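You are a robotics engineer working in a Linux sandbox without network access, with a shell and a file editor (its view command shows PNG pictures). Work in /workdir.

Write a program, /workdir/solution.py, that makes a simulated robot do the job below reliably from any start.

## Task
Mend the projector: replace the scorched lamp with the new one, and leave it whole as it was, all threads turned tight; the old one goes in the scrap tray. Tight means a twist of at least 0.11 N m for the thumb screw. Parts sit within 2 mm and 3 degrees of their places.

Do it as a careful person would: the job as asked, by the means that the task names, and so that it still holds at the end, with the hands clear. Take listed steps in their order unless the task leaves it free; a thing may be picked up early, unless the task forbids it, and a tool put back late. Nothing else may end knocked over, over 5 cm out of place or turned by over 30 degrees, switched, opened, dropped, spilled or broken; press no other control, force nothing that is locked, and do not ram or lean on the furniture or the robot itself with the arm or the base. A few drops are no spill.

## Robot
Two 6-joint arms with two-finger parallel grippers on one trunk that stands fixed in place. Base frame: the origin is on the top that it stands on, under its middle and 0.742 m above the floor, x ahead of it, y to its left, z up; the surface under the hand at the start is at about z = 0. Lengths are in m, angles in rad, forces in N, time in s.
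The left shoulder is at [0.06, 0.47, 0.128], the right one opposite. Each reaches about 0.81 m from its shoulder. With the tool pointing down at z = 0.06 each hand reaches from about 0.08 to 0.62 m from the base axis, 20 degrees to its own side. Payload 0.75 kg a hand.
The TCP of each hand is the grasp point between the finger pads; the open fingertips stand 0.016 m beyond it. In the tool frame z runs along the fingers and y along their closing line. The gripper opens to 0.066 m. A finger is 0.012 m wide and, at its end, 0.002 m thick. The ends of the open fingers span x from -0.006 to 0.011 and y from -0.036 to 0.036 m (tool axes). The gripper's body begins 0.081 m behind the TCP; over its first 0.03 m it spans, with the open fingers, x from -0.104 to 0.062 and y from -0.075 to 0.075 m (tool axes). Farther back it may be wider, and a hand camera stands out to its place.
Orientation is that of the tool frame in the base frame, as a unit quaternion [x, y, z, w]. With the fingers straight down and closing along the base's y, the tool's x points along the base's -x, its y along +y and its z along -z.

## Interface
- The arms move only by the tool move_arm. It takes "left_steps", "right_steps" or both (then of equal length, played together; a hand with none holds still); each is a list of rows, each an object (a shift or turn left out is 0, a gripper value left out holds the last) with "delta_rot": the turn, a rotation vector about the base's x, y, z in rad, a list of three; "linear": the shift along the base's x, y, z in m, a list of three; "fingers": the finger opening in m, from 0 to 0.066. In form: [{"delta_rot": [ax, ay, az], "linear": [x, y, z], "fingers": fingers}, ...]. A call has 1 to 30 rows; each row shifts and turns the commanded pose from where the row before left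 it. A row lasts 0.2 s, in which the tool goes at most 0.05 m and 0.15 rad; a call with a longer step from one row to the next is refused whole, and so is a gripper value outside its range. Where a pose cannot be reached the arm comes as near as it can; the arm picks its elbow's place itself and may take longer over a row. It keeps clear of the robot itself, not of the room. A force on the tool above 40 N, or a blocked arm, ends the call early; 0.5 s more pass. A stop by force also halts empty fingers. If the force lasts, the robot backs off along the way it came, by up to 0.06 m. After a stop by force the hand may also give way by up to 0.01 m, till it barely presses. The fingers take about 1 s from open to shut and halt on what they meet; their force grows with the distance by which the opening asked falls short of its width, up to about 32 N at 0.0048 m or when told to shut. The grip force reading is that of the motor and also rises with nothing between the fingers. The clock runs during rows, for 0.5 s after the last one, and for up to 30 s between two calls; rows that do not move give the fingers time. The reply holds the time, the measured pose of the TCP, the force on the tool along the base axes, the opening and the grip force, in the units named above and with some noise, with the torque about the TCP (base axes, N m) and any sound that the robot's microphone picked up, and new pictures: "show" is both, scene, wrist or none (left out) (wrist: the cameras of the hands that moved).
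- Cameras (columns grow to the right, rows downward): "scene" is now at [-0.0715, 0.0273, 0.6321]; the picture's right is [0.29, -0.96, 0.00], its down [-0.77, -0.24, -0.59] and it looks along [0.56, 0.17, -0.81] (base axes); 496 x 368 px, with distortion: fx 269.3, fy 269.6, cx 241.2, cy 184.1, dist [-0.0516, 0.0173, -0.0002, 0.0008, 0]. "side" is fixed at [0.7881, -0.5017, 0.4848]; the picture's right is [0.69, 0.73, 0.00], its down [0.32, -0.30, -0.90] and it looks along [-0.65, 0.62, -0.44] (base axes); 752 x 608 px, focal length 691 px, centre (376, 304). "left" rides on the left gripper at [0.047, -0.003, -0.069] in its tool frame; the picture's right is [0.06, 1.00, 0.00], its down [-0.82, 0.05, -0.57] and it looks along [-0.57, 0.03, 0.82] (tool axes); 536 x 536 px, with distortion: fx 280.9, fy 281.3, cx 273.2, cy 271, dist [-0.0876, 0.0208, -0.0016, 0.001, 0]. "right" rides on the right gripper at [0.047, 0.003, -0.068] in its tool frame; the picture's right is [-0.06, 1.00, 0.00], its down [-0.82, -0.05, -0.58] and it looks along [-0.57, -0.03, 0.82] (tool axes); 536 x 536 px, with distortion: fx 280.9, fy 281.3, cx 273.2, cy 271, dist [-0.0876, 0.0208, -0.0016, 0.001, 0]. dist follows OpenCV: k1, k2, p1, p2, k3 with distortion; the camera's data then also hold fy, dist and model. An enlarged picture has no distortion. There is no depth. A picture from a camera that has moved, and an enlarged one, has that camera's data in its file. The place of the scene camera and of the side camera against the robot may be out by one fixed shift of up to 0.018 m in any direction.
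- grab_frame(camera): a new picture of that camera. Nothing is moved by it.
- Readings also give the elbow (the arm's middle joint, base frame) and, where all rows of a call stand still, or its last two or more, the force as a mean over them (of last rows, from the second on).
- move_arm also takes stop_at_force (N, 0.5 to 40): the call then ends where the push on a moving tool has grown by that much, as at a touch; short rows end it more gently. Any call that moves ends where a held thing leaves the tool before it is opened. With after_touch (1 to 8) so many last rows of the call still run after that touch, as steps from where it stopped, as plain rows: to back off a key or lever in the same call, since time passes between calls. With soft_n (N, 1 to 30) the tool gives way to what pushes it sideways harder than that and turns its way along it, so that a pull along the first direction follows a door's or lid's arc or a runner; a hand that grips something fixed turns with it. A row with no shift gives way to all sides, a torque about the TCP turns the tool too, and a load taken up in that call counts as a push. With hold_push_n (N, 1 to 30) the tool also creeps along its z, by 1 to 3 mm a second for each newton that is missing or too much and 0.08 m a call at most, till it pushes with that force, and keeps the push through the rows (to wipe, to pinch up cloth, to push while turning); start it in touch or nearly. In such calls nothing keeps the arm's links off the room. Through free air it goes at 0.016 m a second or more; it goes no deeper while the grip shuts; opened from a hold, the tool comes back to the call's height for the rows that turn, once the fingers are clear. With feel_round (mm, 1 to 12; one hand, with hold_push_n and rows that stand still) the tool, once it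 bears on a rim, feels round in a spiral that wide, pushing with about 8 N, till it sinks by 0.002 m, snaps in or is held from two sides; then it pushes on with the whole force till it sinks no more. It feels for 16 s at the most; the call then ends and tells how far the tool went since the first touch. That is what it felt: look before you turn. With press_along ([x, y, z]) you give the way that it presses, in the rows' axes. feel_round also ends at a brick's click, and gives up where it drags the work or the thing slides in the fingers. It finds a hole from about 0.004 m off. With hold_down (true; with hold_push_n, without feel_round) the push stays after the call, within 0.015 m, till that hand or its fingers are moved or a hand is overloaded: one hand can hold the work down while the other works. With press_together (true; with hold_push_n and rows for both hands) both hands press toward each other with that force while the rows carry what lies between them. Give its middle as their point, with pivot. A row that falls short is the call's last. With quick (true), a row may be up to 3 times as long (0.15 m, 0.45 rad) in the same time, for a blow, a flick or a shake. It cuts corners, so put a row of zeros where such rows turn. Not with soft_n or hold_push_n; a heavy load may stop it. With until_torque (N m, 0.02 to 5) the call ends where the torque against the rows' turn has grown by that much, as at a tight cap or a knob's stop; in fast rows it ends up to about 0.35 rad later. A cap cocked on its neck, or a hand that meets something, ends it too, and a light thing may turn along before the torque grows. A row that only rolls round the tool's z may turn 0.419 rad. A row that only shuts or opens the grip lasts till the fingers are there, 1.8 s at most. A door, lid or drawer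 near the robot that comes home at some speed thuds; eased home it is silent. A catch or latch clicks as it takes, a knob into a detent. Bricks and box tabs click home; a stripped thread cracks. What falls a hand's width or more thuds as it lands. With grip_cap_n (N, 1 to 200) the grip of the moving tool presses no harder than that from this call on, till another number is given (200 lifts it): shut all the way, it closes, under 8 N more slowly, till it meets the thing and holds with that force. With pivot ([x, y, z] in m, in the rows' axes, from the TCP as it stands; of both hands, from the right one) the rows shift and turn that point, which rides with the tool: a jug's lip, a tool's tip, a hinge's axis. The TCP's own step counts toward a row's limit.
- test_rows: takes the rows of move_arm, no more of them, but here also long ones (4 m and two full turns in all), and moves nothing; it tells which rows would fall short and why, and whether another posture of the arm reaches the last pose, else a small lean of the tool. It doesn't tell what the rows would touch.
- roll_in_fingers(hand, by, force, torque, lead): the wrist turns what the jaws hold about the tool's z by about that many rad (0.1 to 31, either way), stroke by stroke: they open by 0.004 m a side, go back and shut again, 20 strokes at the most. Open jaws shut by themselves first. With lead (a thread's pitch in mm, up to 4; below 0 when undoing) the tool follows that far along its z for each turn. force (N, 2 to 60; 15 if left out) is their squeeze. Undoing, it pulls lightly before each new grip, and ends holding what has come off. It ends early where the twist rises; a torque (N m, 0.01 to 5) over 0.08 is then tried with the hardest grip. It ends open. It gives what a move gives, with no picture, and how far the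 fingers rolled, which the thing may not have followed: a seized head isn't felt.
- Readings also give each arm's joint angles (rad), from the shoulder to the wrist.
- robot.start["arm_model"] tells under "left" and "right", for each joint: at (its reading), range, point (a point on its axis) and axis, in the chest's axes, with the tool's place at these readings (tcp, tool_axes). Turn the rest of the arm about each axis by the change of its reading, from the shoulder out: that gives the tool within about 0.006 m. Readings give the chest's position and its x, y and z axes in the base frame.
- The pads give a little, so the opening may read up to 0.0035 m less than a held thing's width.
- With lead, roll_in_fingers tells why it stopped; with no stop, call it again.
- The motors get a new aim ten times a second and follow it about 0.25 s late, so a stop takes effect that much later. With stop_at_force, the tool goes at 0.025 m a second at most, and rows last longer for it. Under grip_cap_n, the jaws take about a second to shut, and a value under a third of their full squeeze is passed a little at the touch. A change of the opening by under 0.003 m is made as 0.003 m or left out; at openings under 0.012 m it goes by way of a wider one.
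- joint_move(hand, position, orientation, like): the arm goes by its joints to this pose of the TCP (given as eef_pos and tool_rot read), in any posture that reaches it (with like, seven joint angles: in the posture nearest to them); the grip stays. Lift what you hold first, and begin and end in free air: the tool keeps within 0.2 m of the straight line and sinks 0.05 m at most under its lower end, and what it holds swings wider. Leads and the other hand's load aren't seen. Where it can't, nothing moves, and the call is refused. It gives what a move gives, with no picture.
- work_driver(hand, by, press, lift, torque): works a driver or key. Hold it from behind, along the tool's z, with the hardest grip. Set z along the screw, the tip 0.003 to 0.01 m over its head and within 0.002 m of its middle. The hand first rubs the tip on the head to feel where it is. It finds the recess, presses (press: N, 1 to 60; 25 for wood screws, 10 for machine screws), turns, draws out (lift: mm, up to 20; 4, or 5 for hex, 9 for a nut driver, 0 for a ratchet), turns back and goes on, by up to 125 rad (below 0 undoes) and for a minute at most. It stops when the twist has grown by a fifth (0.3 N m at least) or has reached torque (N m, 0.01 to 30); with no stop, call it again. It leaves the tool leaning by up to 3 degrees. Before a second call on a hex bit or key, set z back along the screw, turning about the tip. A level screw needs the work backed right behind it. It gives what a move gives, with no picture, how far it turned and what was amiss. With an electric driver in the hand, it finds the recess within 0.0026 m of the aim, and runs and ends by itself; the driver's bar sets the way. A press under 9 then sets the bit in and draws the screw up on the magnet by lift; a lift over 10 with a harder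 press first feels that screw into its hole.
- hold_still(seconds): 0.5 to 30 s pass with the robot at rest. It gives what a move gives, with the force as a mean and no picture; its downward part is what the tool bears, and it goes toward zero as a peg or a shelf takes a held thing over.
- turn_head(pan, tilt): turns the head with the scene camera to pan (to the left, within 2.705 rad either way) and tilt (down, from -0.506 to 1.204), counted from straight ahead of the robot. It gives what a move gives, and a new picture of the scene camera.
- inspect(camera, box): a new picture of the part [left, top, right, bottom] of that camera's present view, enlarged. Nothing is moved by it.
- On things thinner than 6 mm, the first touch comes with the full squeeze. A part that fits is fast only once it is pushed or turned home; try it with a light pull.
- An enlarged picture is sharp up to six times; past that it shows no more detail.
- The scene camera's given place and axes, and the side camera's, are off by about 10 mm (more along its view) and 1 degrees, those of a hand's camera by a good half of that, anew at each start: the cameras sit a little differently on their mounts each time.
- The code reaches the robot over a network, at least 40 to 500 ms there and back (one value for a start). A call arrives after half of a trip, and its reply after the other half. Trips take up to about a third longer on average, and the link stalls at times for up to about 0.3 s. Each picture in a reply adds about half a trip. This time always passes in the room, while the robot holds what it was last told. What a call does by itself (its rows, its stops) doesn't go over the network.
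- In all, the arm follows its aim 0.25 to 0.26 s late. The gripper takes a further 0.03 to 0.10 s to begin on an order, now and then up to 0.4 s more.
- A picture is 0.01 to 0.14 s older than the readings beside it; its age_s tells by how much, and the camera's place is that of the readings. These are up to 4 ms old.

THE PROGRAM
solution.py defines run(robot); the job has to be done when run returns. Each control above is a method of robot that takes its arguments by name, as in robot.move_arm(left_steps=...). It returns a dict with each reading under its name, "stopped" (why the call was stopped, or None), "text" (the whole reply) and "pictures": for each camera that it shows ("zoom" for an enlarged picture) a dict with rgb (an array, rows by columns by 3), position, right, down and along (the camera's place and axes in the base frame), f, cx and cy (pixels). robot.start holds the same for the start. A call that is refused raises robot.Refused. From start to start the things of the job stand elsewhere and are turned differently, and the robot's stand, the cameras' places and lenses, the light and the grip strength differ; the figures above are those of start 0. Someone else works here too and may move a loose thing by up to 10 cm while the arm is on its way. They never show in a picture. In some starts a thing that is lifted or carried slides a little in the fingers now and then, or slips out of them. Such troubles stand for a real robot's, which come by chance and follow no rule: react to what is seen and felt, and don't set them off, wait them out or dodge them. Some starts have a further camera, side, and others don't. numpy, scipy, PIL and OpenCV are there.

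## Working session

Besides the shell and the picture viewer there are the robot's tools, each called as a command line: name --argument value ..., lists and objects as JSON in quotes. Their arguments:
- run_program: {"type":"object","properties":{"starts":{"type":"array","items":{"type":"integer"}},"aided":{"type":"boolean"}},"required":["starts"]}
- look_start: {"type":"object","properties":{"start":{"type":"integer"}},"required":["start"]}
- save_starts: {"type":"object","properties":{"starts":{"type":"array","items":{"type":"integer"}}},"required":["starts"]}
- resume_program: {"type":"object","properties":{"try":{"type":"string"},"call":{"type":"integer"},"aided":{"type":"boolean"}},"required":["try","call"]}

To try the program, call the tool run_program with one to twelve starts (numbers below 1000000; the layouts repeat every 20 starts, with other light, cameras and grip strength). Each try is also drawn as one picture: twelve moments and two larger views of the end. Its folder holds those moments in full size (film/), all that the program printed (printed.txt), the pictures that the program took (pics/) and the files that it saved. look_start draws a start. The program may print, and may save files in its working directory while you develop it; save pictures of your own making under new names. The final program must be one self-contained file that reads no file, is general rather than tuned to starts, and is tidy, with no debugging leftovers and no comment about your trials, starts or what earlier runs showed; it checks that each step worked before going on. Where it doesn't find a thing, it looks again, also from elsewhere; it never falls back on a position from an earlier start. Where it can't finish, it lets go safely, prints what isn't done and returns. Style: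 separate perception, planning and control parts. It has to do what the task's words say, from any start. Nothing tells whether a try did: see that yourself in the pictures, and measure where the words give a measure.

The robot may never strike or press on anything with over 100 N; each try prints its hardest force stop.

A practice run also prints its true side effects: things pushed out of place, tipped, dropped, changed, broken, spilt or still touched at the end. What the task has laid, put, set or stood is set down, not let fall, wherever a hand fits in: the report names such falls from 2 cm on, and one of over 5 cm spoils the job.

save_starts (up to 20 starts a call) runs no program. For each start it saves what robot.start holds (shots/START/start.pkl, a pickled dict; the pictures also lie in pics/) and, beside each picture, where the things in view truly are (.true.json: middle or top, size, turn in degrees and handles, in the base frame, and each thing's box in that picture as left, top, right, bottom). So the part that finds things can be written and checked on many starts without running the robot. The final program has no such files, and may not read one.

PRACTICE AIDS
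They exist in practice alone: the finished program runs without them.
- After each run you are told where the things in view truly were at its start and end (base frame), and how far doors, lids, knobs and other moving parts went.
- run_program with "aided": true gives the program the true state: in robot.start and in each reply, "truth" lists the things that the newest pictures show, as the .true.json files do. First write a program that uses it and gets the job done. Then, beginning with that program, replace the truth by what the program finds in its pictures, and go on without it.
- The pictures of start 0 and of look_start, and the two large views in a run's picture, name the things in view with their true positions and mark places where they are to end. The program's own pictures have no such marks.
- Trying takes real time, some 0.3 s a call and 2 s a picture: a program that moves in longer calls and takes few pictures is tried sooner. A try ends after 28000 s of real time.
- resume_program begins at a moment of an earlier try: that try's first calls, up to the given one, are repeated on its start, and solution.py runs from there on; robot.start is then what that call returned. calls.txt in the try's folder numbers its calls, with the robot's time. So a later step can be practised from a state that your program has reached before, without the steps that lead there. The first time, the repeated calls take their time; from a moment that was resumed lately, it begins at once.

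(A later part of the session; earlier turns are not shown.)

View /workdir/v/a.png

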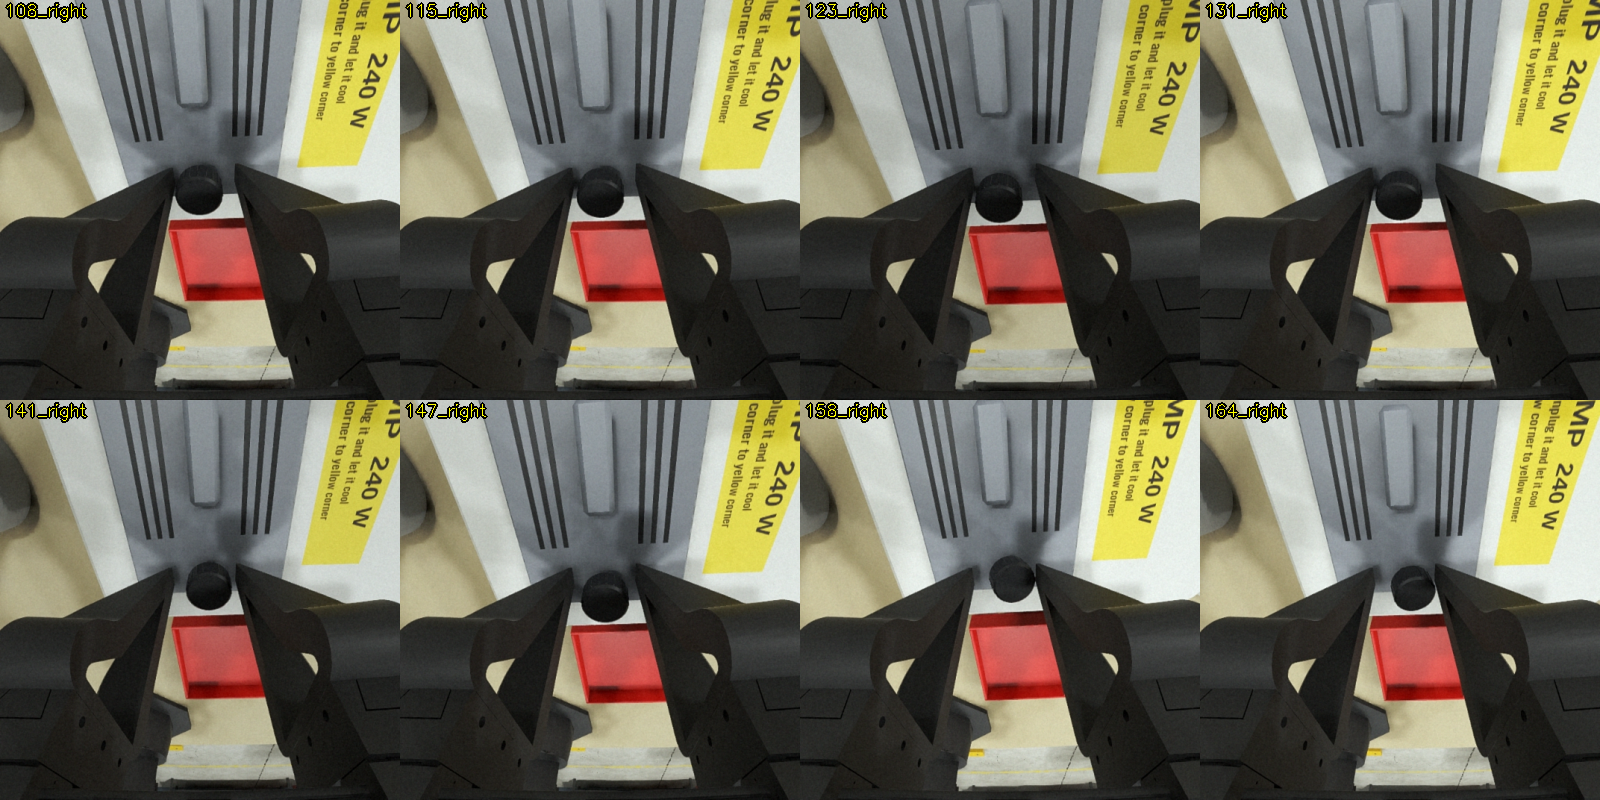

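```bash
cd /workdir && ls -la . src runs && cat src/a_head.py src/b_fit.py
```

```text
.:
total 324
drwxr-xr-x  9 agent agent   4096 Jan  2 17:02 .
drwxr-xr-x 22 root  root    4096 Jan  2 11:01 ..
drwxr-xr-x  2 agent agent   4096 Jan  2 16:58 __pycache__
-rw-r--r--  1 agent agent   1156 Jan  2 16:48 ana1.py
-rw-r--r--  1 agent agent   3960 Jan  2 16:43 dev.py
-rw-r--r--  1 agent agent   2389 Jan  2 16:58 exp.py
-rw-r--r--  1 agent agent   2223 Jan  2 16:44 fitfing.py
-rw-r--r--  1 agent agent   1640 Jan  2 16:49 fitproj.py
-rw-r--r--  1 agent agent   2522 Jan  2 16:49 mdl.py
-rw-r--r--  1 agent agent    854 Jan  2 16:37 mont.py
drwxr-xr-x  2 agent agent   4096 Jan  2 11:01 pics
-rw-r--r--  1 agent agent 251068 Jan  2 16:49 proj.pkl
drwxr-xr-x  8 agent agent   4096 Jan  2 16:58 runs
drwxr-xr-x 22 agent agent   4096 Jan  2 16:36 shots
-rw-r--r--  1 agent agent   1296 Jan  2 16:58 solution.py
drwxr-xr-x  2 agent agent   4096 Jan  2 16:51 src
-rw-r--r--  1 agent agent   3344 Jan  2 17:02 st_r.pkl
drwxr-xr-x  3 agent agent   4096 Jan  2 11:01 start0
drwxr-xr-x  2 agent agent   4096 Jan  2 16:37 v

runs:
total 32
drwxr-xr-x 8 agent agent 4096 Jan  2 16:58 .
drwxr-xr-x 9 agent agent 4096 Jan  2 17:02 ..
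drwxr-xr-x 4 agent agent 4096 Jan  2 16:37 002_start8
drwxr-xr-x 4 agent agent 4096 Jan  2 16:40 003_start3
drwxr-xr-x 4 agent agent 4096 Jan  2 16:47 004_start17
drwxr-xr-x 4 agent agent 4096 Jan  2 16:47 004_start3
drwxr-xr-x 4 agent agent 4096 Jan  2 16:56 005_start3
drwxr-xr-x 4 agent agent 4096 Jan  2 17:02 006_start3

src:
total 44
drwxr-xr-x 2 agent agent  4096 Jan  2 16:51 .
drwxr-xr-x 9 agent agent  4096 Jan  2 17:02 ..
-rw-r--r-- 1 agent agent  1669 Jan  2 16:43 a_head.py
-rw-r--r-- 1 agent agent 15720 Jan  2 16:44 b_fit.py
-rw-r--r-- 1 agent agent  2939 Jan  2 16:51 c_shapes.py
-rw-r--r-- 1 agent agent  1958 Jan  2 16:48 d_kin.py
-rw-r--r-- 1 agent agent  4301 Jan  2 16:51 f_arm.py
"""Replace a projector's scorched lamp with two soft arms, guided by the hand cameras."""
import cv2
import numpy as np
from scipy import ndimage
from scipy.optimize import least_squares
from scipy.spatial import ConvexHull
from scipy.spatial.transform import Rotation

MM = 0.001
X, Y, Z = np.eye(3)


# ----------------------------------------------------------------------------------------------
# Geometry: a pose is a 4 x 4 matrix
# ----------------------------------------------------------------------------------------------

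def unit(v):
    return np.asarray(v, float) / np.linalg.norm(v)


def pose(rot=None, at=(0, 0, 0)):
    out = np.eye(4)
    if rot is not None:
        out[:3, :3] = rot
    out[:3, 3] = at
    return out


def shift(x=0.0, y=0.0, z=0.0):
    return pose(at=(x, y, z))


def turn(rotvec):
    return pose(cv2.Rodrigues(np.asarray(rotvec, float))[0])


def inv(p):
    return pose(p[:3, :3].T, -p[:3, :3].T @ p[:3, 3])


def apply(p, points):
    return np.asarray(points, float) @ p[:3, :3].T + p[:3, 3]


def rotvec(rot):
    return Rotation.from_matrix(rot[:3, :3]).as_rotvec()


def gap(a, b):
    """Shift and turn, along the outer axes, that take pose a to pose b."""
    return np.r_[b[:3, 3] - a[:3, 3], rotvec(b[:3, :3] @ a[:3, :3].T)]


def moved(p, step):
    """Pose p shifted, and turned about its own origin, by a step along the outer axes."""
    return pose(turn(step[3:])[:3, :3] @ p[:3, :3], p[:3, 3] + step[:3])


def wrap(angle):
    return (angle + np.pi) % (2 * np.pi) - np.pi


def heading(v):
    return np.arctan2(v[1], v[0])


def angle_between(a, b):
    return np.arccos(np.clip(unit(a) @ unit(b), -1, 1))


# ----------------------------------------------------------------------------------------------
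# Perception: fitting the edges of a known shape to pictures
# ----------------------------------------------------------------------------------------------

LIGHT, STARK, BLUE, GREEN, YELLOW, RED = range(6)  # STARK: brightness, damped so that only strong edges count


class Picture:
    """One camera picture with its lens, its reported pose and colour channels to find edges in."""

    def __init__(self, data):
        self.rgb = np.asarray(data["rgb"], np.float32)
        self.height, self.width = self.rgb.shape[:2]
        self.focal = np.array([data["f"], data.get("fy", data["f"])], float)
        self.centre = np.array([data["cx"], data["cy"]], float) - 0.5
        self.dist = np.array(data.get("dist", np.zeros(5)), float)
        axes = np.column_stack([data["right"], data["down"], data["along"]])
        self.reported = pose(Rotation.from_matrix(axes).as_matrix(), data["position"])
        r, g, b = np.moveaxis(self.rgb, 2, 0)
        self.channels = [(r + g + b) / 3, (r + g + b) / 18, b.copy(), 2 * (g - (r + b) / 2) - np.abs(r - b) / 2,
                         np.minimum(r, g) - b, r - np.maximum(g, b)]
        self._cache = {}

    def project(self, points):
        """Pixels of points given in the camera's frame."""
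        depth = np.maximum(points[..., 2], 1e-4)
        x, y = np.clip(points[..., 0] / depth, -3, 3), np.clip(points[..., 1] / depth, -3, 3)
        k1, k2, p1, p2, k3 = self.dist
        r2 = x * x + y * y
        gain = 1 + r2 * (k1 + r2 * (k2 + r2 * k3))
        return self.centre + self.focal * np.stack(
            [x * gain + 2 * p1 * x * y + p2 * (r2 + 2 * x * x),
             y * gain + 2 * p2 * x * y + p1 * (r2 + 2 * y * y)], -1)

    def rays(self, pixels):
        """Directions of pixels in the camera's frame."""
        pixels = np.atleast_2d(np.asarray(pixels, float))
        rays = np.c_[(pixels - self.centre) / self.focal, np.ones(len(pixels))]
        for _ in range(8):
            rays[:, :2] += (pixels - self.project(rays)) / self.focal
        return rays

    def inside(self, pixels, margin=2):
        return np.all((pixels > margin) & (pixels < [self.width - 1 - margin, self.height - 1 - margin]), -1)

    def smooth(self, channel, blur):
        if (channel, blur) not in self._cache:
            self._cache[channel, blur] = cv2.GaussianBlur(self.channels[channel], (0, 0), blur)
        return self._cache[channel, blur]

    def sample(self, channel, pixels, blur=0.6):
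        pixels = np.asarray(pixels, np.float32).reshape(-1, *np.shape(pixels)[-2:])
        return cv2.remap(self.smooth(channel, blur), pixels[..., 0].copy(), pixels[..., 1].copy(),
                         cv2.INTER_LINEAR, borderMode=cv2.BORDER_REPLICATE)

    def slopes(self, blur):
        """For each channel the direction in which it rises; the length saturates at 1 on clear edges."""
        if ("slopes", blur) not in self._cache:
            floor = (self.smooth(LIGHT, 2 * blur) + 25) * 0.05 / blur
            out = []
            for channel in range(len(self.channels)):
                dy, dx = np.gradient(self.smooth(channel, blur))
                out.append(np.dstack([dx, dy]) / np.sqrt(dx * dx + dy * dy + floor * floor)[..., None])
            self._cache["slopes", blur] = np.pad(np.array(out), [(0, 0), (1, 1), (1, 1), (0, 0)])
        return self._cache["slopes", blur]


class Shape:
    """Edge points of a rigid thing, and convex blocks that hide what lies behind them.

    Each edge point holds its place, its tangent, the side on which its colour channel is higher and
    the normals of the two faces that meet there; it shows when just one of these faces the camera.
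    Shapes are drawn in millimetres and kept in metres.
    """

    def __init__(self, *parts):
        self.edges = np.concatenate([np.zeros((0, 5, 3))] + [p.edges for p in parts])
        self.channel = np.concatenate([np.zeros(0, int)] + [p.channel for p in parts])
        self.blocks = [block for p in parts for block in p.blocks]

    def placed(self, where):
        out = Shape(self)
        out.edges = self.edges @ where[:3, :3].T
        out.edges[:, 0] += where[:3, 3]
        out.blocks = [block @ inv(where) for block in self.blocks]
        return out

    def bare(self):
        """The blocks alone, for a thing that only stands in the way."""
        out = Shape()
        out.blocks = list(self.blocks)
        return out

    def showing(self, eye):
        """Which edge points are seen from the point eye."""
        view = eye - self.edges[:, 0]
        view /= np.linalg.norm(view, axis=1, keepdims=True)
        facing = np.einsum("nkj,nj->nk", self.edges[:, 3:], view)
        seen = (facing[:, 0] > 1e-6) != (facing[:, 1] > 1e-6)
        seen[seen] = ~self.hides(self.edges[seen, 0], eye)
        return seen

    def hides(self, points, eye):
        """Which points lie behind a block, seen from the point eye."""
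        hidden = np.zeros(len(points), bool)
        for block in self.blocks:
            at_point = points @ block[:, :3].T + block[:, 3] + 0.05 * MM
            at_eye = block[:, :3] @ eye + block[:, 3] + 0.05 * MM
            with np.errstate(divide="ignore", invalid="ignore"):
                crossing = at_point / (at_point - at_eye)
            enters = np.where(at_point > 0, np.where(at_eye > 0, np.inf, crossing), 0).max(1)
            leaves = np.where((at_point <= 0) & (at_eye > 0), crossing, 1).min(1)
            hidden |= enters < leaves
        return hidden


def line(a, b, side, channel, faces=(Z, (0, 0, 0)), step=2.0, trim=0.0):
    """An edge from a to b whose channel is higher toward side."""
    a, b = np.asarray(a, float), np.asarray(b, float)
    length = np.linalg.norm(b - a)
    count = max(1, int((length - 2 * trim) / step + 0.37))
    out = Shape()
    out.edges = np.tile([a, unit(b - a), unit(side), faces[0], faces[1]], (count, 1, 1))
    out.edges[:, 0] = MM * (a + np.outer(trim + (np.arange(count) + 0.5) / count * (length - 2 * trim), unit(b - a)))
    out.channel = np.full(count, channel)
    return out


def patch(corners, channel, higher_inside, step=2.0, trim=0.0):
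    """The border of a flat printed patch; the corners run anticlockwise, seen from outside."""
    corners = np.asarray(corners, float)
    normal = unit(np.cross(corners[1] - corners[0], corners[2] - corners[1]))
    sign = 1 if higher_inside else -1
    return Shape(*[line(a, b, sign * np.cross(normal, b - a), channel, (normal, np.zeros(3)), step, trim)
                   for a, b in zip(corners, np.roll(corners, -1, 0))])


def block(corners):
    out = Shape()
    out.blocks = [np.unique(ConvexHull(MM * np.asarray(corners, float)).equations.round(7), axis=0)]
    return out


def solid(rings, channel, higher_inside, step=2.0, skip_foot=False):
    """The outline of a convex body stacked from level, anticlockwise rings of corners."""
    rings = np.asarray(rings, float)
    ahead = np.roll(rings, -1, 1)
    walls = np.cross(ahead[:-1] - rings[:-1], rings[1:] - rings[:-1])
    walls /= np.linalg.norm(walls, axis=2, keepdims=True)
    count = rings.shape[1]
    layers = np.concatenate([np.tile(-Z, (1, count, 1)), walls, np.tile(Z, (1, count, 1))])
    sign = -1 if higher_inside else 1
    parts = [block(rings.reshape(-1, 3))]
    for k in range(len(rings)):
        for i in range(count):
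            if k or not skip_foot:
                faces = layers[k, i], layers[k + 1, i]
                parts.append(line(rings[k, i], ahead[k, i], sign * sum(faces), channel, faces, step))
            if k + 1 < len(rings):
                faces = walls[k, i - 1], walls[k, i]
                parts.append(line(rings[k, i], rings[k + 1, i], sign * sum(faces), channel, faces, step))
    return Shape(*parts)


def rectangle(x0, x1, y0, y1, z, radius=0.0, cuts=4):
    """Anticlockwise corners of a level rectangle, rounded if a radius is given."""
    corners = []
    for k, (x, y) in enumerate([(x1 - radius, y1 - radius), (x0 + radius, y1 - radius),
                                (x0 + radius, y0 + radius), (x1 - radius, y0 + radius)]):
        for a in (k + np.linspace(0, 1, cuts + 1 if radius else 1)) * np.pi / 2:
            corners.append((x + radius * np.cos(a), y + radius * np.sin(a), z))
    return np.array(corners)


def circle(x, y, z, radius, cuts=24):
    a = (np.arange(cuts) + 0.5) * 2 * np.pi / cuts
    return np.c_[x + radius * np.cos(a), y + radius * np.sin(a), np.full(cuts, z)]


class View:
    """A picture, the pose of its camera in some frame, and what stands in the way in that frame."""

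    def __init__(self, picture, camera, obstacles=None):
        self.picture, self.camera = picture, camera
        self.obstacles = obstacles or Shape()

    def pixels(self, points):
        return self.picture.project(apply(inv(self.camera), points))

    def on_level(self, pixels, height):
        """Where the rays of pixels meet a level plane."""
        rays = self.picture.rays(pixels) @ self.camera[:3, :3].T
        return self.camera[:3, 3] + rays * ((height - self.camera[2, 3]) / rays[:, 2:])

    def outline(self, shape, where):
        """Indices, pixels and picture normals (toward the higher side) of the edge points in sight."""
        eye = self.camera[:3, 3]
        index = np.flatnonzero(shape.showing(apply(inv(where), eye)))
        to_camera = inv(self.camera) @ where
        points = apply(to_camera, shape.edges[index, 0])
        tangent, side = np.moveaxis(shape.edges[index, 1:3] @ to_camera[:3, :3].T, 1, 0)
        pixels = self.picture.project(points)
        along = self.picture.project(points + 1e-4 * tangent) - pixels
        normals = along[:, ::-1] * [1, -1] / (np.linalg.norm(along, axis=1, keepdims=True) + 1e-12)
        normals *= np.sign(np.sum(normals * (self.picture.project(points + 1e-4 * side) - pixels), 1))[:, None]
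        keep = (points[:, 2] > 0.01) & self.picture.inside(pixels)
        keep[keep] = ~self.obstacles.hides(apply(where, shape.edges[index[keep], 0]), eye)
        return index[keep], pixels[keep], normals[keep]

    def offsets(self, channels, pixels, normals, reach):
        """How far along each normal the clearest rising edge lies, and a weight for its clearness."""
        steps = np.arange(-reach - 1, reach + 1.01, 0.5)
        along = normals[:, None, ::-1] * [1, -1]
        profile = np.zeros((len(pixels), len(steps)))
        for channel in np.unique(channels):
            pick = channels == channel
            across = pixels[pick, None] + normals[pick, None] * steps[:, None]
            profile[pick] = sum(self.picture.sample(channel, across + k * along[pick]) for k in (-1, 0, 1)) / 3
        rise = profile[:, 2:] - profile[:, :-2]
        steps = steps[1:-1]
        peaks = np.where((rise[:, 1:-1] >= rise[:, :-2]) & (rise[:, 1:-1] > rise[:, 2:]), rise[:, 1:-1], 0)
        best = 1 + np.argmax(peaks * (1 - 0.6 * (steps[1:-1] / reach) ** 2), 1)
        rows = np.arange(len(pixels))
        before, top, after = rise[rows, best - 1], rise[rows, best], rise[rows, best + 1]
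        fine = np.clip(0.5 * (after - before) / np.maximum(2 * top - before - after, 1e-6), -0.5, 0.5)
        contrast = peaks[rows, best - 1] / (self.picture.sample(LIGHT, pixels, 2.0)[0] + 25)
        return steps[best] + 0.5 * fine, np.clip((contrast - 0.025) / 0.04, 0, 1)

    def best_shift(self, shape, where, reach, blur=1.5):
        """Score and size of the picture shift within reach that best lays the outline on edges."""
        index, pixels, normals = self.outline(shape, where)
        if len(index) < 10:
            return -1.0, np.zeros(2)
        thin = slice(None, None, max(1, len(index) // 200))
        channels, pixels, normals = shape.channel[index[thin]], pixels[thin], normals[thin]
        steps = np.arange(-int(reach / blur), int(reach / blur) + 1) * blur
        u = np.clip(np.rint(pixels[:, :1] + steps).astype(int) + 1, 0, self.picture.width + 1)
        v = np.clip(np.rint(pixels[:, 1:] + steps).astype(int) + 1, 0, self.picture.height + 1)
        slopes = self.picture.slopes(blur)[channels[:, None, None], v[:, :, None], u[:, None, :]]
        scores = np.mean(np.maximum(np.einsum("nvuk,nk->nvu", slopes, normals.astype(np.float32)), 0) ** 3, 0)
        row, column = np.unravel_index(np.argmax(scores), scores.shape)
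        return scores[row, column], np.array([steps[column], steps[row]])


class Fit:
    """A fitted pose, the share and count of edge points that agree with it, and its spread."""

    def __init__(self, where, share, count, spread):
        self.pose, self.share, self.count, self.spread = where, share, count, spread


def nudged(where, step):
    """A pose shifted and turned along its own axes."""
    return where @ pose(turn(step[3:])[:3, :3], step[:3])


def refine(views, shape, start, slack, reaches=(8, 5, 3, 2, 2), prior=None):
    """Pose of a shape near start that lays its edges on the pictures' edges.

    slack holds how far the pose may be expected to shift and turn from prior along its own axes.
    """
    where, prior = start, start if prior is None else prior
    stiffness = np.diag(1 / np.asarray(slack, float) ** 2)
    for reach in reaches:
        rows, misses, weights = [], [], []
        for view in views:
            index, pixels, normals = view.outline(shape, where)
            if len(index) == 0:
                continue
            miss, weight = view.offsets(shape.channel[index], pixels, normals, reach)
            points = shape.edges[index, 0]
            pull = np.stack([np.sum((view.pixels(apply(where, points + 1e-5 * axis)) - pixels) * normals, 1) / 1e-5
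                             for axis in np.eye(3)], 1)
            rows.append(np.c_[pull, np.cross(points, pull)])
            misses.append(miss)
            weights.append(weight)
        if not rows:
            return Fit(start, 0.0, 0, np.asarray(slack, float))
        rows, misses, weights = np.concatenate(rows), np.concatenate(misses), np.concatenate(weights)
        drift = inv(prior) @ where
        drift = np.r_[drift[:3, 3], rotvec(drift)]
        step = np.zeros(6)
        for width in np.geomspace(1.5 * reach, max(0.5 * reach, 1.0), 6):
            trust = weights * np.maximum(1 - ((misses - rows @ step) / width) ** 2, 0) ** 2
            normal = rows.T @ (rows * trust[:, None]) + stiffness
            step = np.linalg.solve(normal, rows.T @ (trust * misses) - stiffness @ drift)
        where = nudged(where, step)
    agree = weights * (np.abs(misses - rows @ step) < 0.8)
    return Fit(where, agree.mean(), agree.sum(), np.sqrt(np.diag(np.linalg.inv(normal))))


def swung(view, where, shift_px):
    """A pose swung about the camera so that its picture moves by about shift_px."""
    tilt = shift_px / view.picture.focal
    return view.camera @ turn([-tilt[1], tilt[0], 0]) @ inv(view.camera) @ where


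def slid(view, where, shift_px):
    """A pose slid level so that its picture moves by shift_px."""
    start = view.pixels(where[:3, 3])
    return pose(where[:3, :3], view.on_level(start + shift_px, where[2, 3])[0])


def search(views, shape, guesses, slack, reach, move=swung, keep=3, blur=1.5, prior=None):
    """The best fit from several guessed poses, each first shifted by up to reach pixels."""
    scored = []
    for guess in guesses:
        score, shift_px = views[0].best_shift(shape, guess, reach, blur)
        scored.append((score, move(views[0], guess, shift_px)))
    scored.sort(key=lambda item: -item[0])
    fits = [refine(views, shape, start, slack, prior=prior) for _, start in scored[:keep]]
    return max(fits, key=lambda fit: fit.share * np.sqrt(fit.count))
```

```bash
cd /workdir && cat src/c_shapes.py src/d_kin.py src/f_arm.py mdl.py exp.py dev.py solution.py
```

```text
# ----------------------------------------------------------------------------------------------
# Perception: the shapes of the fingers and of the job's things
# ----------------------------------------------------------------------------------------------

TOP = 0.107            # height of the projector's top; its frame lies there, in the middle of the lamp bay
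SCREW_Y = 0.056        # the screws sit this far to either side of the bay's middle
FINGERTIP = 0.016      # the fingertips stand this far beyond the TCP


def finger_edges(opening):
    """The straight edges of both fingers that the hand's camera sees, in the tool frame."""
    parts, faces = [], (unit([1, 0, -1]), np.zeros(3))
    for s in (-1, 1):
        near, far, root, ridge, shoulder = [
            (x, s * (opening / 2 / MM + y), z) for x, y, z in
            [(6.75, 0.1, 16), (-1.75, 0, 15.8), (-25.3, 6.54, -48), (8.44, 2.7, 14), (15.2, 17.56, -20)]]
        parts += [line(near, far, Z, STARK, faces, 0.5, 1.0), line(far, root, -X - s * Y, STARK, faces, 1.5, 1.5),
                  line(ridge, shoulder, X + s * Y + Z, STARK, faces, 1.0)]
    return Shape(*parts)


def gripper_blocks(opening):
    """What the gripper hides from its own camera, in the tool frame."""
    blade = [(-3, -1, 17), (9.5, -1, 17), (9.5, 3.5, 17), (-3, 3.5, 17),
             (-32, 6, -60), (24, 5, -60), (24, 37, -60), (-32, 37, -60)]
    knuckle = [(x, y, z) for x, z in [(20, -38), (27, -50), (27, -75), (-30, -75)] for y in (4, 42)]
    return Shape(block(np.r_[rectangle(-104, 25, -80, 80, -75), rectangle(-104, 25, -80, 80, -100)]),
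                 *[block([(x, s * (opening / 2 / MM + y), z) for x, y, z in corners])
                   for s in (-1, 1) for corners in (blade, knuckle)])


def projector_shape():
    return Shape(
        patch(rectangle(53.1, 86.9, -54.9, 54.9, 0), BLUE, False, trim=1),
        patch(rectangle(60.1, 119.8, 74.1, 173.6, 0), BLUE, False, trim=1),
        *[patch(circle(88.1, 122.6 + k * 30.7, 1.3, 8.8, 12), BLUE, True, 4) for k in (-1, 0, 1)],
        solid([rectangle(-70, 140, -93, 197, -3.5, 15), rectangle(-66.5, 136.5, -89.5, 193.5, 0, 11.5)], BLUE, True, 5))


def cover_shape():
    """The lamp cover; its frame lies in the middle of the plate's underside."""
    return Shape(
        solid([rectangle(-42, 42, -69.05, 69.05, z, 6.1) for z in (0.1, 2.74)], BLUE, False),
        *[patch(rectangle(x - 1.2, x + 1.2, -35, 35, 3.8), LIGHT, False, 4) for x in (-30, -24, -18, 18, 24, 30)],
        block(np.r_[rectangle(-6.5, 6.5, -18.5, 18.5, 4), rectangle(-6.5, 6.5, -18.5, 18.5, 20.5)]))


def screw_shape():
    """A thumb screw's head; its frame lies at the top of the head."""
    return solid([circle(0, 0, -13.1, 11.15), circle(0, 0, -2.4, 11.15)], LIGHT, False)


PROJECTOR, COVER, SCREW = projector_shape(), cover_shape(), screw_shape()
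SCREW_HOME = 0.021     # height of a tight screw's top over the projector's top


# ----------------------------------------------------------------------------------------------
# Planning: arm kinematics
# ----------------------------------------------------------------------------------------------

class Kinematics:
    """The six turning joints of one arm, from the model that the robot tells."""

    def __init__(self, model, chest):
        self.used = [i for i, axis in enumerate(model["axis"]) if np.any(axis)]
        self.at = np.array(model["at"])[self.used]
        self.range = np.array(model["range"])[self.used]
        self.axes = np.array([unit(model["axis"][i]) for i in self.used])
        self.points = np.array(model["point"])[self.used] + chest
        self.tool = pose(Rotation.from_matrix(np.array(model["tool_axes"]).T).as_matrix(), model["tcp"] + chest)
        self.shoulder = self.points[1]

    def forward(self, joints):
        """The tool's pose and its Jacobian."""
        chain, axes, points = np.eye(4), [], []
        for axis, point, angle in zip(self.axes, self.points, joints - self.at):
            axes.append(chain[:3, :3] @ axis)
            points.append(apply(chain, point))
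            rot = turn(axis * angle)[:3, :3]
            chain = chain @ pose(rot, point - rot @ point)
        tool = chain @ self.tool
        return tool, np.c_[np.cross(axes, tool[:3, 3] - points), axes].T

    def solve(self, target, near):
        """The joint angles next to near that give the target pose, and whether they truly do."""
        joints = np.array(near, float)
        for _ in range(40):
            tool, jacobian = self.forward(joints)
            miss = gap(tool, target)
            if np.abs(miss).max() < 1e-6:
                break
            step = np.linalg.solve(jacobian.T @ jacobian + 1e-6 * np.eye(6), jacobian.T @ miss)
            joints = np.clip(joints + step * min(1, 0.4 / np.abs(step).max(initial=1e-9)), *self.range.T)
        return joints, np.abs(miss).max() < 1e-4


# ----------------------------------------------------------------------------------------------
# Control: one arm
# ----------------------------------------------------------------------------------------------

class Trouble(Exception):
    """A step did not work."""


class Arm:
    """One arm with its hand and camera. Poses given and returned are true ones, as far as known."""

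    STICKING = np.array([2.5, 11, 7, 3, 4, 4]) * 1e-3    # how far each joint trails its command

    def __init__(self, robot, name):
        self.robot, self.name = robot, name
        self.side = 1 if name == "left" else -1
        self.kinematics = Kinematics(robot.start["arm_model"][name], np.array(robot.start["chest position"]))
        self.bias = np.zeros(6)       # true pose less read pose
        self.trail = np.zeros(6)      # commanded joint angles less read ones
        self.take(robot.start)
        self.mount = inv(self.read) @ Picture(robot.start["pictures"][name]).reported

    def take(self, reply):
        """Keep the readings of a reply."""
        name = self.name
        self.reply = reply
        self.read = pose(Rotation.from_quat(reply[name + "_tool_rot"]).as_matrix(), reply[name + "_eef_pos"])
        self.joints = np.array(reply[name + "_joint angles"])[self.kinematics.used]
        self.opening = reply[name + "_grip_width"]
        self.force = np.array(reply[name + "_wrist_force"])

    @property
    def pose(self):
        return moved(self.read, self.bias)

    def believe(self, true_pose):
        self.bias = gap(self.read, true_pose)

    def view(self):
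        """A new picture of the hand's camera."""
        reply = self.robot.grab_frame(camera=self.name)
        return self.view_of(Picture(reply["pictures"][self.name]))

    def view_of(self, picture):
        return View(picture, self.pose @ self.mount, gripper_blocks(self.opening).placed(self.pose))

    def call(self, rows, **options):
        reply = self.robot.move_arm(**{self.name + "_steps": rows}, **options)
        self.take(reply)
        return reply

    def grip(self, opening, **options):
        self.call([{"fingers": float(opening)}], **options)
        return self.opening

    def move(self, target, step=0.03, swing=0.12, **options):
        """Go straight to a pose, by at most step and swing a row. Tells whether nothing stopped it."""
        goal = moved(target, -self.bias)
        way = gap(self.read, goal)
        count = int(max(np.linalg.norm(way[:3]) / step, np.linalg.norm(way[3:]) / swing)) + 1
        path = [self.joints]
        for k in range(1, count + 1):
            joints, reached = self.kinematics.solve(moved(self.read, way * k / count), path[-1])
            if not reached:
                raise Trouble(f"the {self.name} arm cannot reach {np.round(target[:3, 3], 3)}")
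            path.append(joints)
        last = path[-1] - path[max(0, count - 3)]
        trail = np.where(np.abs(last) > 0.0012, np.sign(last) * self.STICKING, self.trail)
        start = moved(self.read, self.kinematics.forward(self.joints)[1] @ self.trail)
        way = gap(start, moved(goal, self.kinematics.forward(path[-1])[1] @ trail)) / count
        rows = [{"linear": way[:3].tolist(), "delta_rot": way[3:].tolist()}] * count
        before, free = self.joints, True
        for k in range(0, count, 29):
            reply = self.call(rows[k:k + 29] + [{}] * (k + 29 >= count), **options)
            if reply["stopped"] or any("out of reach" in key for key in reply):
                free = False
                break
        went = self.joints - before
        left_over = path[-1] + trail - self.joints if free else np.zeros(6)
        followed = (np.abs(went) > 0.0015) & (np.sign(went) == np.sign(trail)) & free
        self.trail = np.where(followed, trail, np.clip(left_over, -self.STICKING, self.STICKING))
        return free

    def settle(self, target, within=(0.6 * MM, 1.5 * MM, 0.012), tries=8):
        """Go to a pose till the miss sideways, in height and in turn is within bounds."""
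        for _ in range(tries):
            miss = gap(self.pose, target)
            if np.all(np.array([np.hypot(*miss[:2]), abs(miss[2]), np.linalg.norm(miss[3:])]) < within):
                return True
            self.move(target, step=0.015)
        return False
from dev import *
load('abd')
def finger_edges(w,x0=2.5):
    parts=[]
    for s in(-1,1):
        P=lambda x,y,z:(x+x0,s*(w*500+y),z)
        A=P(4.25,.1,16);B=P(-4.25,-.04,15.8);C=P(-27.82,6.54,-48);A2=P(5.94,2.7,14);O=P(12.7,17.56,-20)
        f=(unit([1,0,-1]),np.zeros(3))
        parts+=[line(A,B,Z,STARK,f,0.5,1.0),line(B,C,-X-s*Y,STARK,f,1.5,1.5),line(A2,O,s*Y+Z+X,STARK,f,1.0)]
    return Shape(*parts)
def finger_blocks(w):
    parts=[block(np.r_[rectangle(-104,25,-80,80,-75),rectangle(-104,25,-80,80,-100)])]
    for s in(-1,1):
        for pts in ([(-3,-1,17),(9.5,-1,17),(9.5,3.5,17),(-3,3.5,17),(-32,6,-60),(24,5,-60),(24,37,-60),(-32,37,-60)],
                    [(20,4,-38),(20,42,-38),(27,4,-50),(27,42,-50),(27,4,-75),(27,42,-75),(-30,6,-75),(-30,42,-75)]):
            parts.append(block([(x,s*(w*500+y),z) for x,y,z in pts]))
    return Shape(*parts)
def nominal(h):
    s=1 if h=='left' else -1
    return pose(Rotation.from_matrix(np.c_[[s*0.06,0.9982,0],[-0.8176,s*0.0492,-0.5736],[-0.5726,s*0.0344,0.8192]]).as_matrix(),[0.047,-s*0.003,-0.0687])
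def mount(pics,h,w):
    vs=[View(p,nominal(h)) for p in pics];al=vs[0].camera[:3,2]
    f=search(vs,finger_edges(w),[pose(at=al*d) for d in np.arange(-.021,.0211,.003)],[.008,.005,.008,.007,.007,.007],30,move=lambda v,g,s:pose(at=g[:3,3]+v.camera[:3,:2]@(s/v.picture.focal*.09)),prior=np.eye(4))
    return inv(f.pose)@nominal(h),f
def body(q):
    c=q['c']
    return Shape(patch(rectangle(q['lx0'],q['lx1'],q['ly0'],q['ly1'],0),BLUE,False,2,1),
        patch(rectangle(q['px0'],q['px1'],q['py0'],q['py1'],0),BLUE,False,2,1),
        *[patch(circle(q['ux'],q['uy']+k*q['ud'],q['uz'],q['ur'],12),BLUE,True,4) for k in(-1,0,1)],
        solid([rectangle(q['bx0'],q['bx1'],q['by0'],q['by1'],q['bz'],q['br']),rectangle(q['bx0']+c,q['bx1']-c,q['by0']+c,q['by1']-c,0,q['br']-c)],BLUE,True,4))
def cover(q):
    return Shape(solid([rectangle(-q['cw'],q['cw'],-q['cl'],q['cl'],z,q['cr']) for z in(0.1,q['ct'])],BLUE,False,2),
        *[patch(rectangle(s*(q['s0']+k*q['sd'])-q['sw'],s*(q['s0']+k*q['sd'])+q['sw'],-q['sl'],q['sl'],q['sz']),LIGHT,False,4) for s in(-1,1) for k in range(3)],
        block(np.r_[rectangle(-6.5,6.5,-18.5,18.5,4),rectangle(-6.5,6.5,-18.5,18.5,21.5)]))
def screw(q,y):
    return solid([circle(0,y,q['h0'],q['hr']),circle(0,y,q['h1'],q['hr'])],LIGHT,False,2)
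def whole(q,_=None): return Shape(body(q),cover(q),screw(q,56),screw(q,-56))
def tool(r,h): return pose(Rotation.from_quat(r[h+'_tool_rot']).as_matrix(),r[h+'_eef_pos'])
from dev import *
load('abcdf')
import mdl
def down(yaw,lean=0): return turn(Z*np.radians(yaw))@turn(Y*(np.pi+np.radians(lean)))
def short(r): 
    skip=('eef_pos','tool_rot','joint angles','elbow','chest','head','joints allow','truth','text','pictures','arm_model')
    return {k:v for k,v in r.items() if not any(s in k for s in skip)}
def f6(g): return (g[:3]*1e3).round(1),np.degrees(g[3:]).round(1)
def save(**k): pickle.dump(k,open('state.pkl','wb'))
class Log:
    def __init__(s,robot,n=0): s._r=robot;s.n=n;s.start=robot.start;s.Refused=robot.Refused
    def __getattr__(s,k):
        f=getattr(s._r,k)
        def g(**a):
            r=f(**a);s.n+=1;s.last=r
            if k not in('move_arm','grab_frame','inspect') or r.get('stopped'): print('   ',s.n,k,{x:y for x,y in a.items() if 'steps' not in x},{x:y for x,y in short(r).items() if not x.startswith(('left_','right_'))})
            return r
        return g
def truth(robot,names=('cover','screw','lamp')):
    r=robot.grab_frame(camera='scene')
    for t in r['truth']:
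        if any(n in t['name'] for n in names): print('      T',t['name'],t.get('centre'),t['yaw'],t.get('tilt'),t.get('foot_top_z'),t['size'])
    return r['truth']
CLOSED=Shape(PROJECTOR,COVER,*[SCREW.placed(shift(0,s*SCREW_Y,SCREW_HOME)) for s in(-1,1)])
def locate(arm,P,S,reach=15):
    v=arm.view();f=search([v],S,[P@turn(Z*a) for a in np.radians([-4,0,4] if reach>20 else [0])],[.03]*3+[.1]*3,reach)
    old=arm.bias;arm.believe(P@inv(f.pose)@arm.pose)
    print('  locate',arm.name,round(f.share,2),int(f.count),*f6(arm.bias-old),'in P',*f6(gap(P@down(0),arm.pose)))
    return arm.view_of(v.picture)
def screwpose(v,P,s,h):
    S=P@shift(0,s*SCREW_Y,h)
    f=refine([v],SCREW,S,[.0003,.0003,.004,.01,.01,.001],(6,4,3,2))
    return (inv(P)@f.pose)[:3,3],f.share
def roll_rows(a,by):
    n=int(abs(by)/.41)+1
    z=moved(a.read,a.kinematics.forward(a.joints)[1]@a.trail)[:3,2]
    return [{'delta_rot':(z*by/n).tolist()}]*n
def dump(name,robot,*arms,**k):
    pickle.dump((robot.n,[{x:y for x,y in a.__dict__.items() if x not in('robot','reply')} for a in arms],k),open(f'/workdir/st_{name}.pkl','wb'));print('DUMP',name,robot.n)
def undump(name,robot):
    n,ds,k=pickle.load(open(f'/workdir/st_{name}.pkl','rb'));robot.n=n;out=[]
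    for d in ds:
        a=Arm.__new__(Arm);a.__dict__.update(d);a.robot=robot;out.append(a)
    return out,k
import sys,json,glob,pickle,os
sys.path.insert(0,'/workdir')
import numpy as np, cv2
from mont import mont
np.set_printoptions(precision=4,suppress=True,linewidth=170)
def loadpic(f):
    f=f[:-4] if f.endswith('.png') else f
    d=json.load(open(f+'.json'))
    d={k:(np.array(v) if isinstance(v,list) else v) for k,v in d.items()}
    d['rgb']=cv2.imread(f+'.png')[:,:,::-1].copy()
    return d
def grid(im,x0,y0,res,step=10):
    """im: rectified picture, column = x0+u*res (mm), row = y0+v*res"""
    im=im.copy();ov=im.copy()
    h,w=im.shape[:2]
    for k in range(-400,401,step):
        u=int(round((k-x0)/res));v=int(round((k-y0)/res))
        if 0<=u<w: cv2.line(ov,(u,0),(u,h),(255,0,255),1);cv2.putText(im,str(k),(u+1,10),0,.35,(0,0,255),1);cv2.putText(ov,str(k),(u+1,10),0,.35,(0,0,255),1)
        if 0<=v<h: cv2.line(ov,(0,v),(w,v),(255,0,255),1);cv2.putText(im,str(k),(0,v-1),0,.35,(0,0,255),1);cv2.putText(ov,str(k),(0,v-1),0,.35,(0,0,255),1)
    return cv2.addWeighted(im,.75,ov,.25,0)
def load(*names):
    import inspect
    g=inspect.stack()[1].frame.f_globals
    fs=sorted(glob.glob('/workdir/src/*.py'))
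    for f in fs:
        if not names or os.path.basename(f)[0] in names[0]:
            exec(compile(open(f).read(),f,'exec'),g)
def draw(view,shape,where,scale=2,crop=None,gamma=1.0,im=None):
    idx,px,n=view.outline(shape,where)
    if im is None:
        im=(255*(view.picture.rgb[:,:,::-1]/255.)**gamma).astype('u1')
        im=cv2.resize(im,None,fx=scale,fy=scale,interpolation=cv2.INTER_CUBIC)
    if len(idx):
        m,w=view.offsets(shape.channel[idx],px,n,2)
        for p,mm,ww in zip(px,m,w):
            q=((p+.5)*scale-.5)*8
            cv2.circle(im,(int(q[0]),int(q[1])),8,(0,255,0) if abs(mm)<.8 and ww>.5 else (0,0,255),-1,cv2.LINE_AA,3)
    if crop is not None:
        x0,y0,x1,y1=[int(c*scale) for c in crop];im=im[y0:y1,x0:x1]
    return im
def bundle(make,params,obs,refine,slack,rounds=4,prior=3.0,reach=2,fixed=()):
    """make(params,ob)->Shape; obs: list of dict(views=[(view,ob_extra)],pose). Returns params."""
    names=[k for k in params if k not in fixed];params=dict(params)
    for it in range(rounds):
        H=np.eye(len(names))/prior**2;b=np.zeros(len(names));cache={};res=[]
        for ob in obs:
            A=[];B=[];M=[];W=[]
            for view,extra in ob['views']:
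                if extra not in cache:
                    s0=make(params,extra);D=[]
                    for k in names:
                        s1=make({**params,k:params[k]+1e-3},extra)
                        D.append((s1.edges[:,0]-s0.edges[:,0])/1e-3 if s1.edges.shape==s0.edges.shape else 0*s0.edges[:,0])
                    cache[extra]=s0,np.array(D)
                s0,D=cache[extra];where=ob['pose']
                idx,px,n=view.outline(s0,where)
                if len(idx)==0: continue
                m,w=view.offsets(s0.channel[idx],px,n,reach)
                P=s0.edges[idx,0]
                pull=np.stack([np.sum((view.pixels((P+1e-5*a)@where[:3,:3].T+where[:3,3])-px)*n,1)/1e-5 for a in np.eye(3)],1)
                A.append(np.c_[pull,np.cross(P,pull)]);B.append(np.einsum('knj,nj->nk',D[:,idx],pull));M.append(m);W.append(w/(1+(m/(.25*reach))**2))
            A,B,M,W=map(np.concatenate,(A,B,M,W))
            Haa=A.T@(A*W[:,None])+np.diag(1/np.asarray(ob.get('slack',slack))**2);Hab=A.T@(B*W[:,None]);ba=A.T@(W*M)
            Hi=np.linalg.inv(Haa)
            H+=B.T@(B*W[:,None])-Hab.T@Hi@Hab;b+=B.T@(W*M)-Hab.T@Hi@ba
            ob['_']=Hi,Hab,ba;res.append(np.sqrt((W*M*M).sum()/W.sum()))
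        d=np.linalg.solve(H,b)
        for k,x in zip(names,d): params[k]+=x
        for ob in obs:
            Hi,Hab,ba=ob['_'];s=Hi@(ba-Hab@d);T=np.eye(4);T[:3,:3]=cv2.Rodrigues(s[3:])[0];T[:3,3]=s[:3];ob['pose']=ob['pose']@T
    sd=np.sqrt(np.diag(np.linalg.inv(H)))*.5
    print('rms',np.round(np.mean(res),3),' '.join(f'{k}={params[k]:.2f}({s:.2f})' for k,s in zip(names,sd)))
    return params
import sys,time
sys.path.insert(0,'/workdir')
from exp import *
def run(robot):
    robot=Log(robot);t0=time.time()
    L,R=Arm(robot,'left'),Arm(robot,'right')
    for a in(L,R): a.mount,f=mdl.mount([Picture(robot.start['pictures'][a.name])],a.name,.066)
    c=[t for t in robot.start['truth'] if t['name']=='lamp cover'][0]['centre'];P=shift(c[0],c[1],TOP)
    L.move(shift(.3,.36,.25)@down(0))
    PC=Shape(PROJECTOR,COVER)
    for a in(R,):
        S=P@shift(0,a.side*SCREW_Y,0)
        a.move(S@shift(z=.08)@down(-a.side*60));a.grip(.032);locate(a,P,CLOSED,40)
        a.settle(S@shift(z=.045)@down(-a.side*60));locate(a,P,CLOSED)
        sg=-a.side
        a.call(roll_rows(a,(2.85-sg*a.joints[5])));print(a.joints)
        yaw=np.degrees(heading(a.pose[:3,1]))-90
        h=SCREW_HOME
        for k in range(20):
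            a.settle(S@shift(z=h+.003)@down(yaw),(.001,.002,.02))
            a.call([{'fingers':0.0}]+roll_rows(a,-5.7),grip_cap_n=20);tq=a.reply[a.name+'_torque'];w=a.opening;g=gap(S@down(yaw),a.pose)
            a.call([{'fingers':0.032}]+roll_rows(a,5.7))
            v=locate(a,P,PC);p,sh=screwpose(v,P,a.side,h);h=p[2]
            print(k,a.reply['t'],round(time.time()-t0),w,tq,f6(g),(p*1e3).round(2),round(sh,2));truth(robot,['screw'])
        dump('r',robot,L,R,P=P)
```

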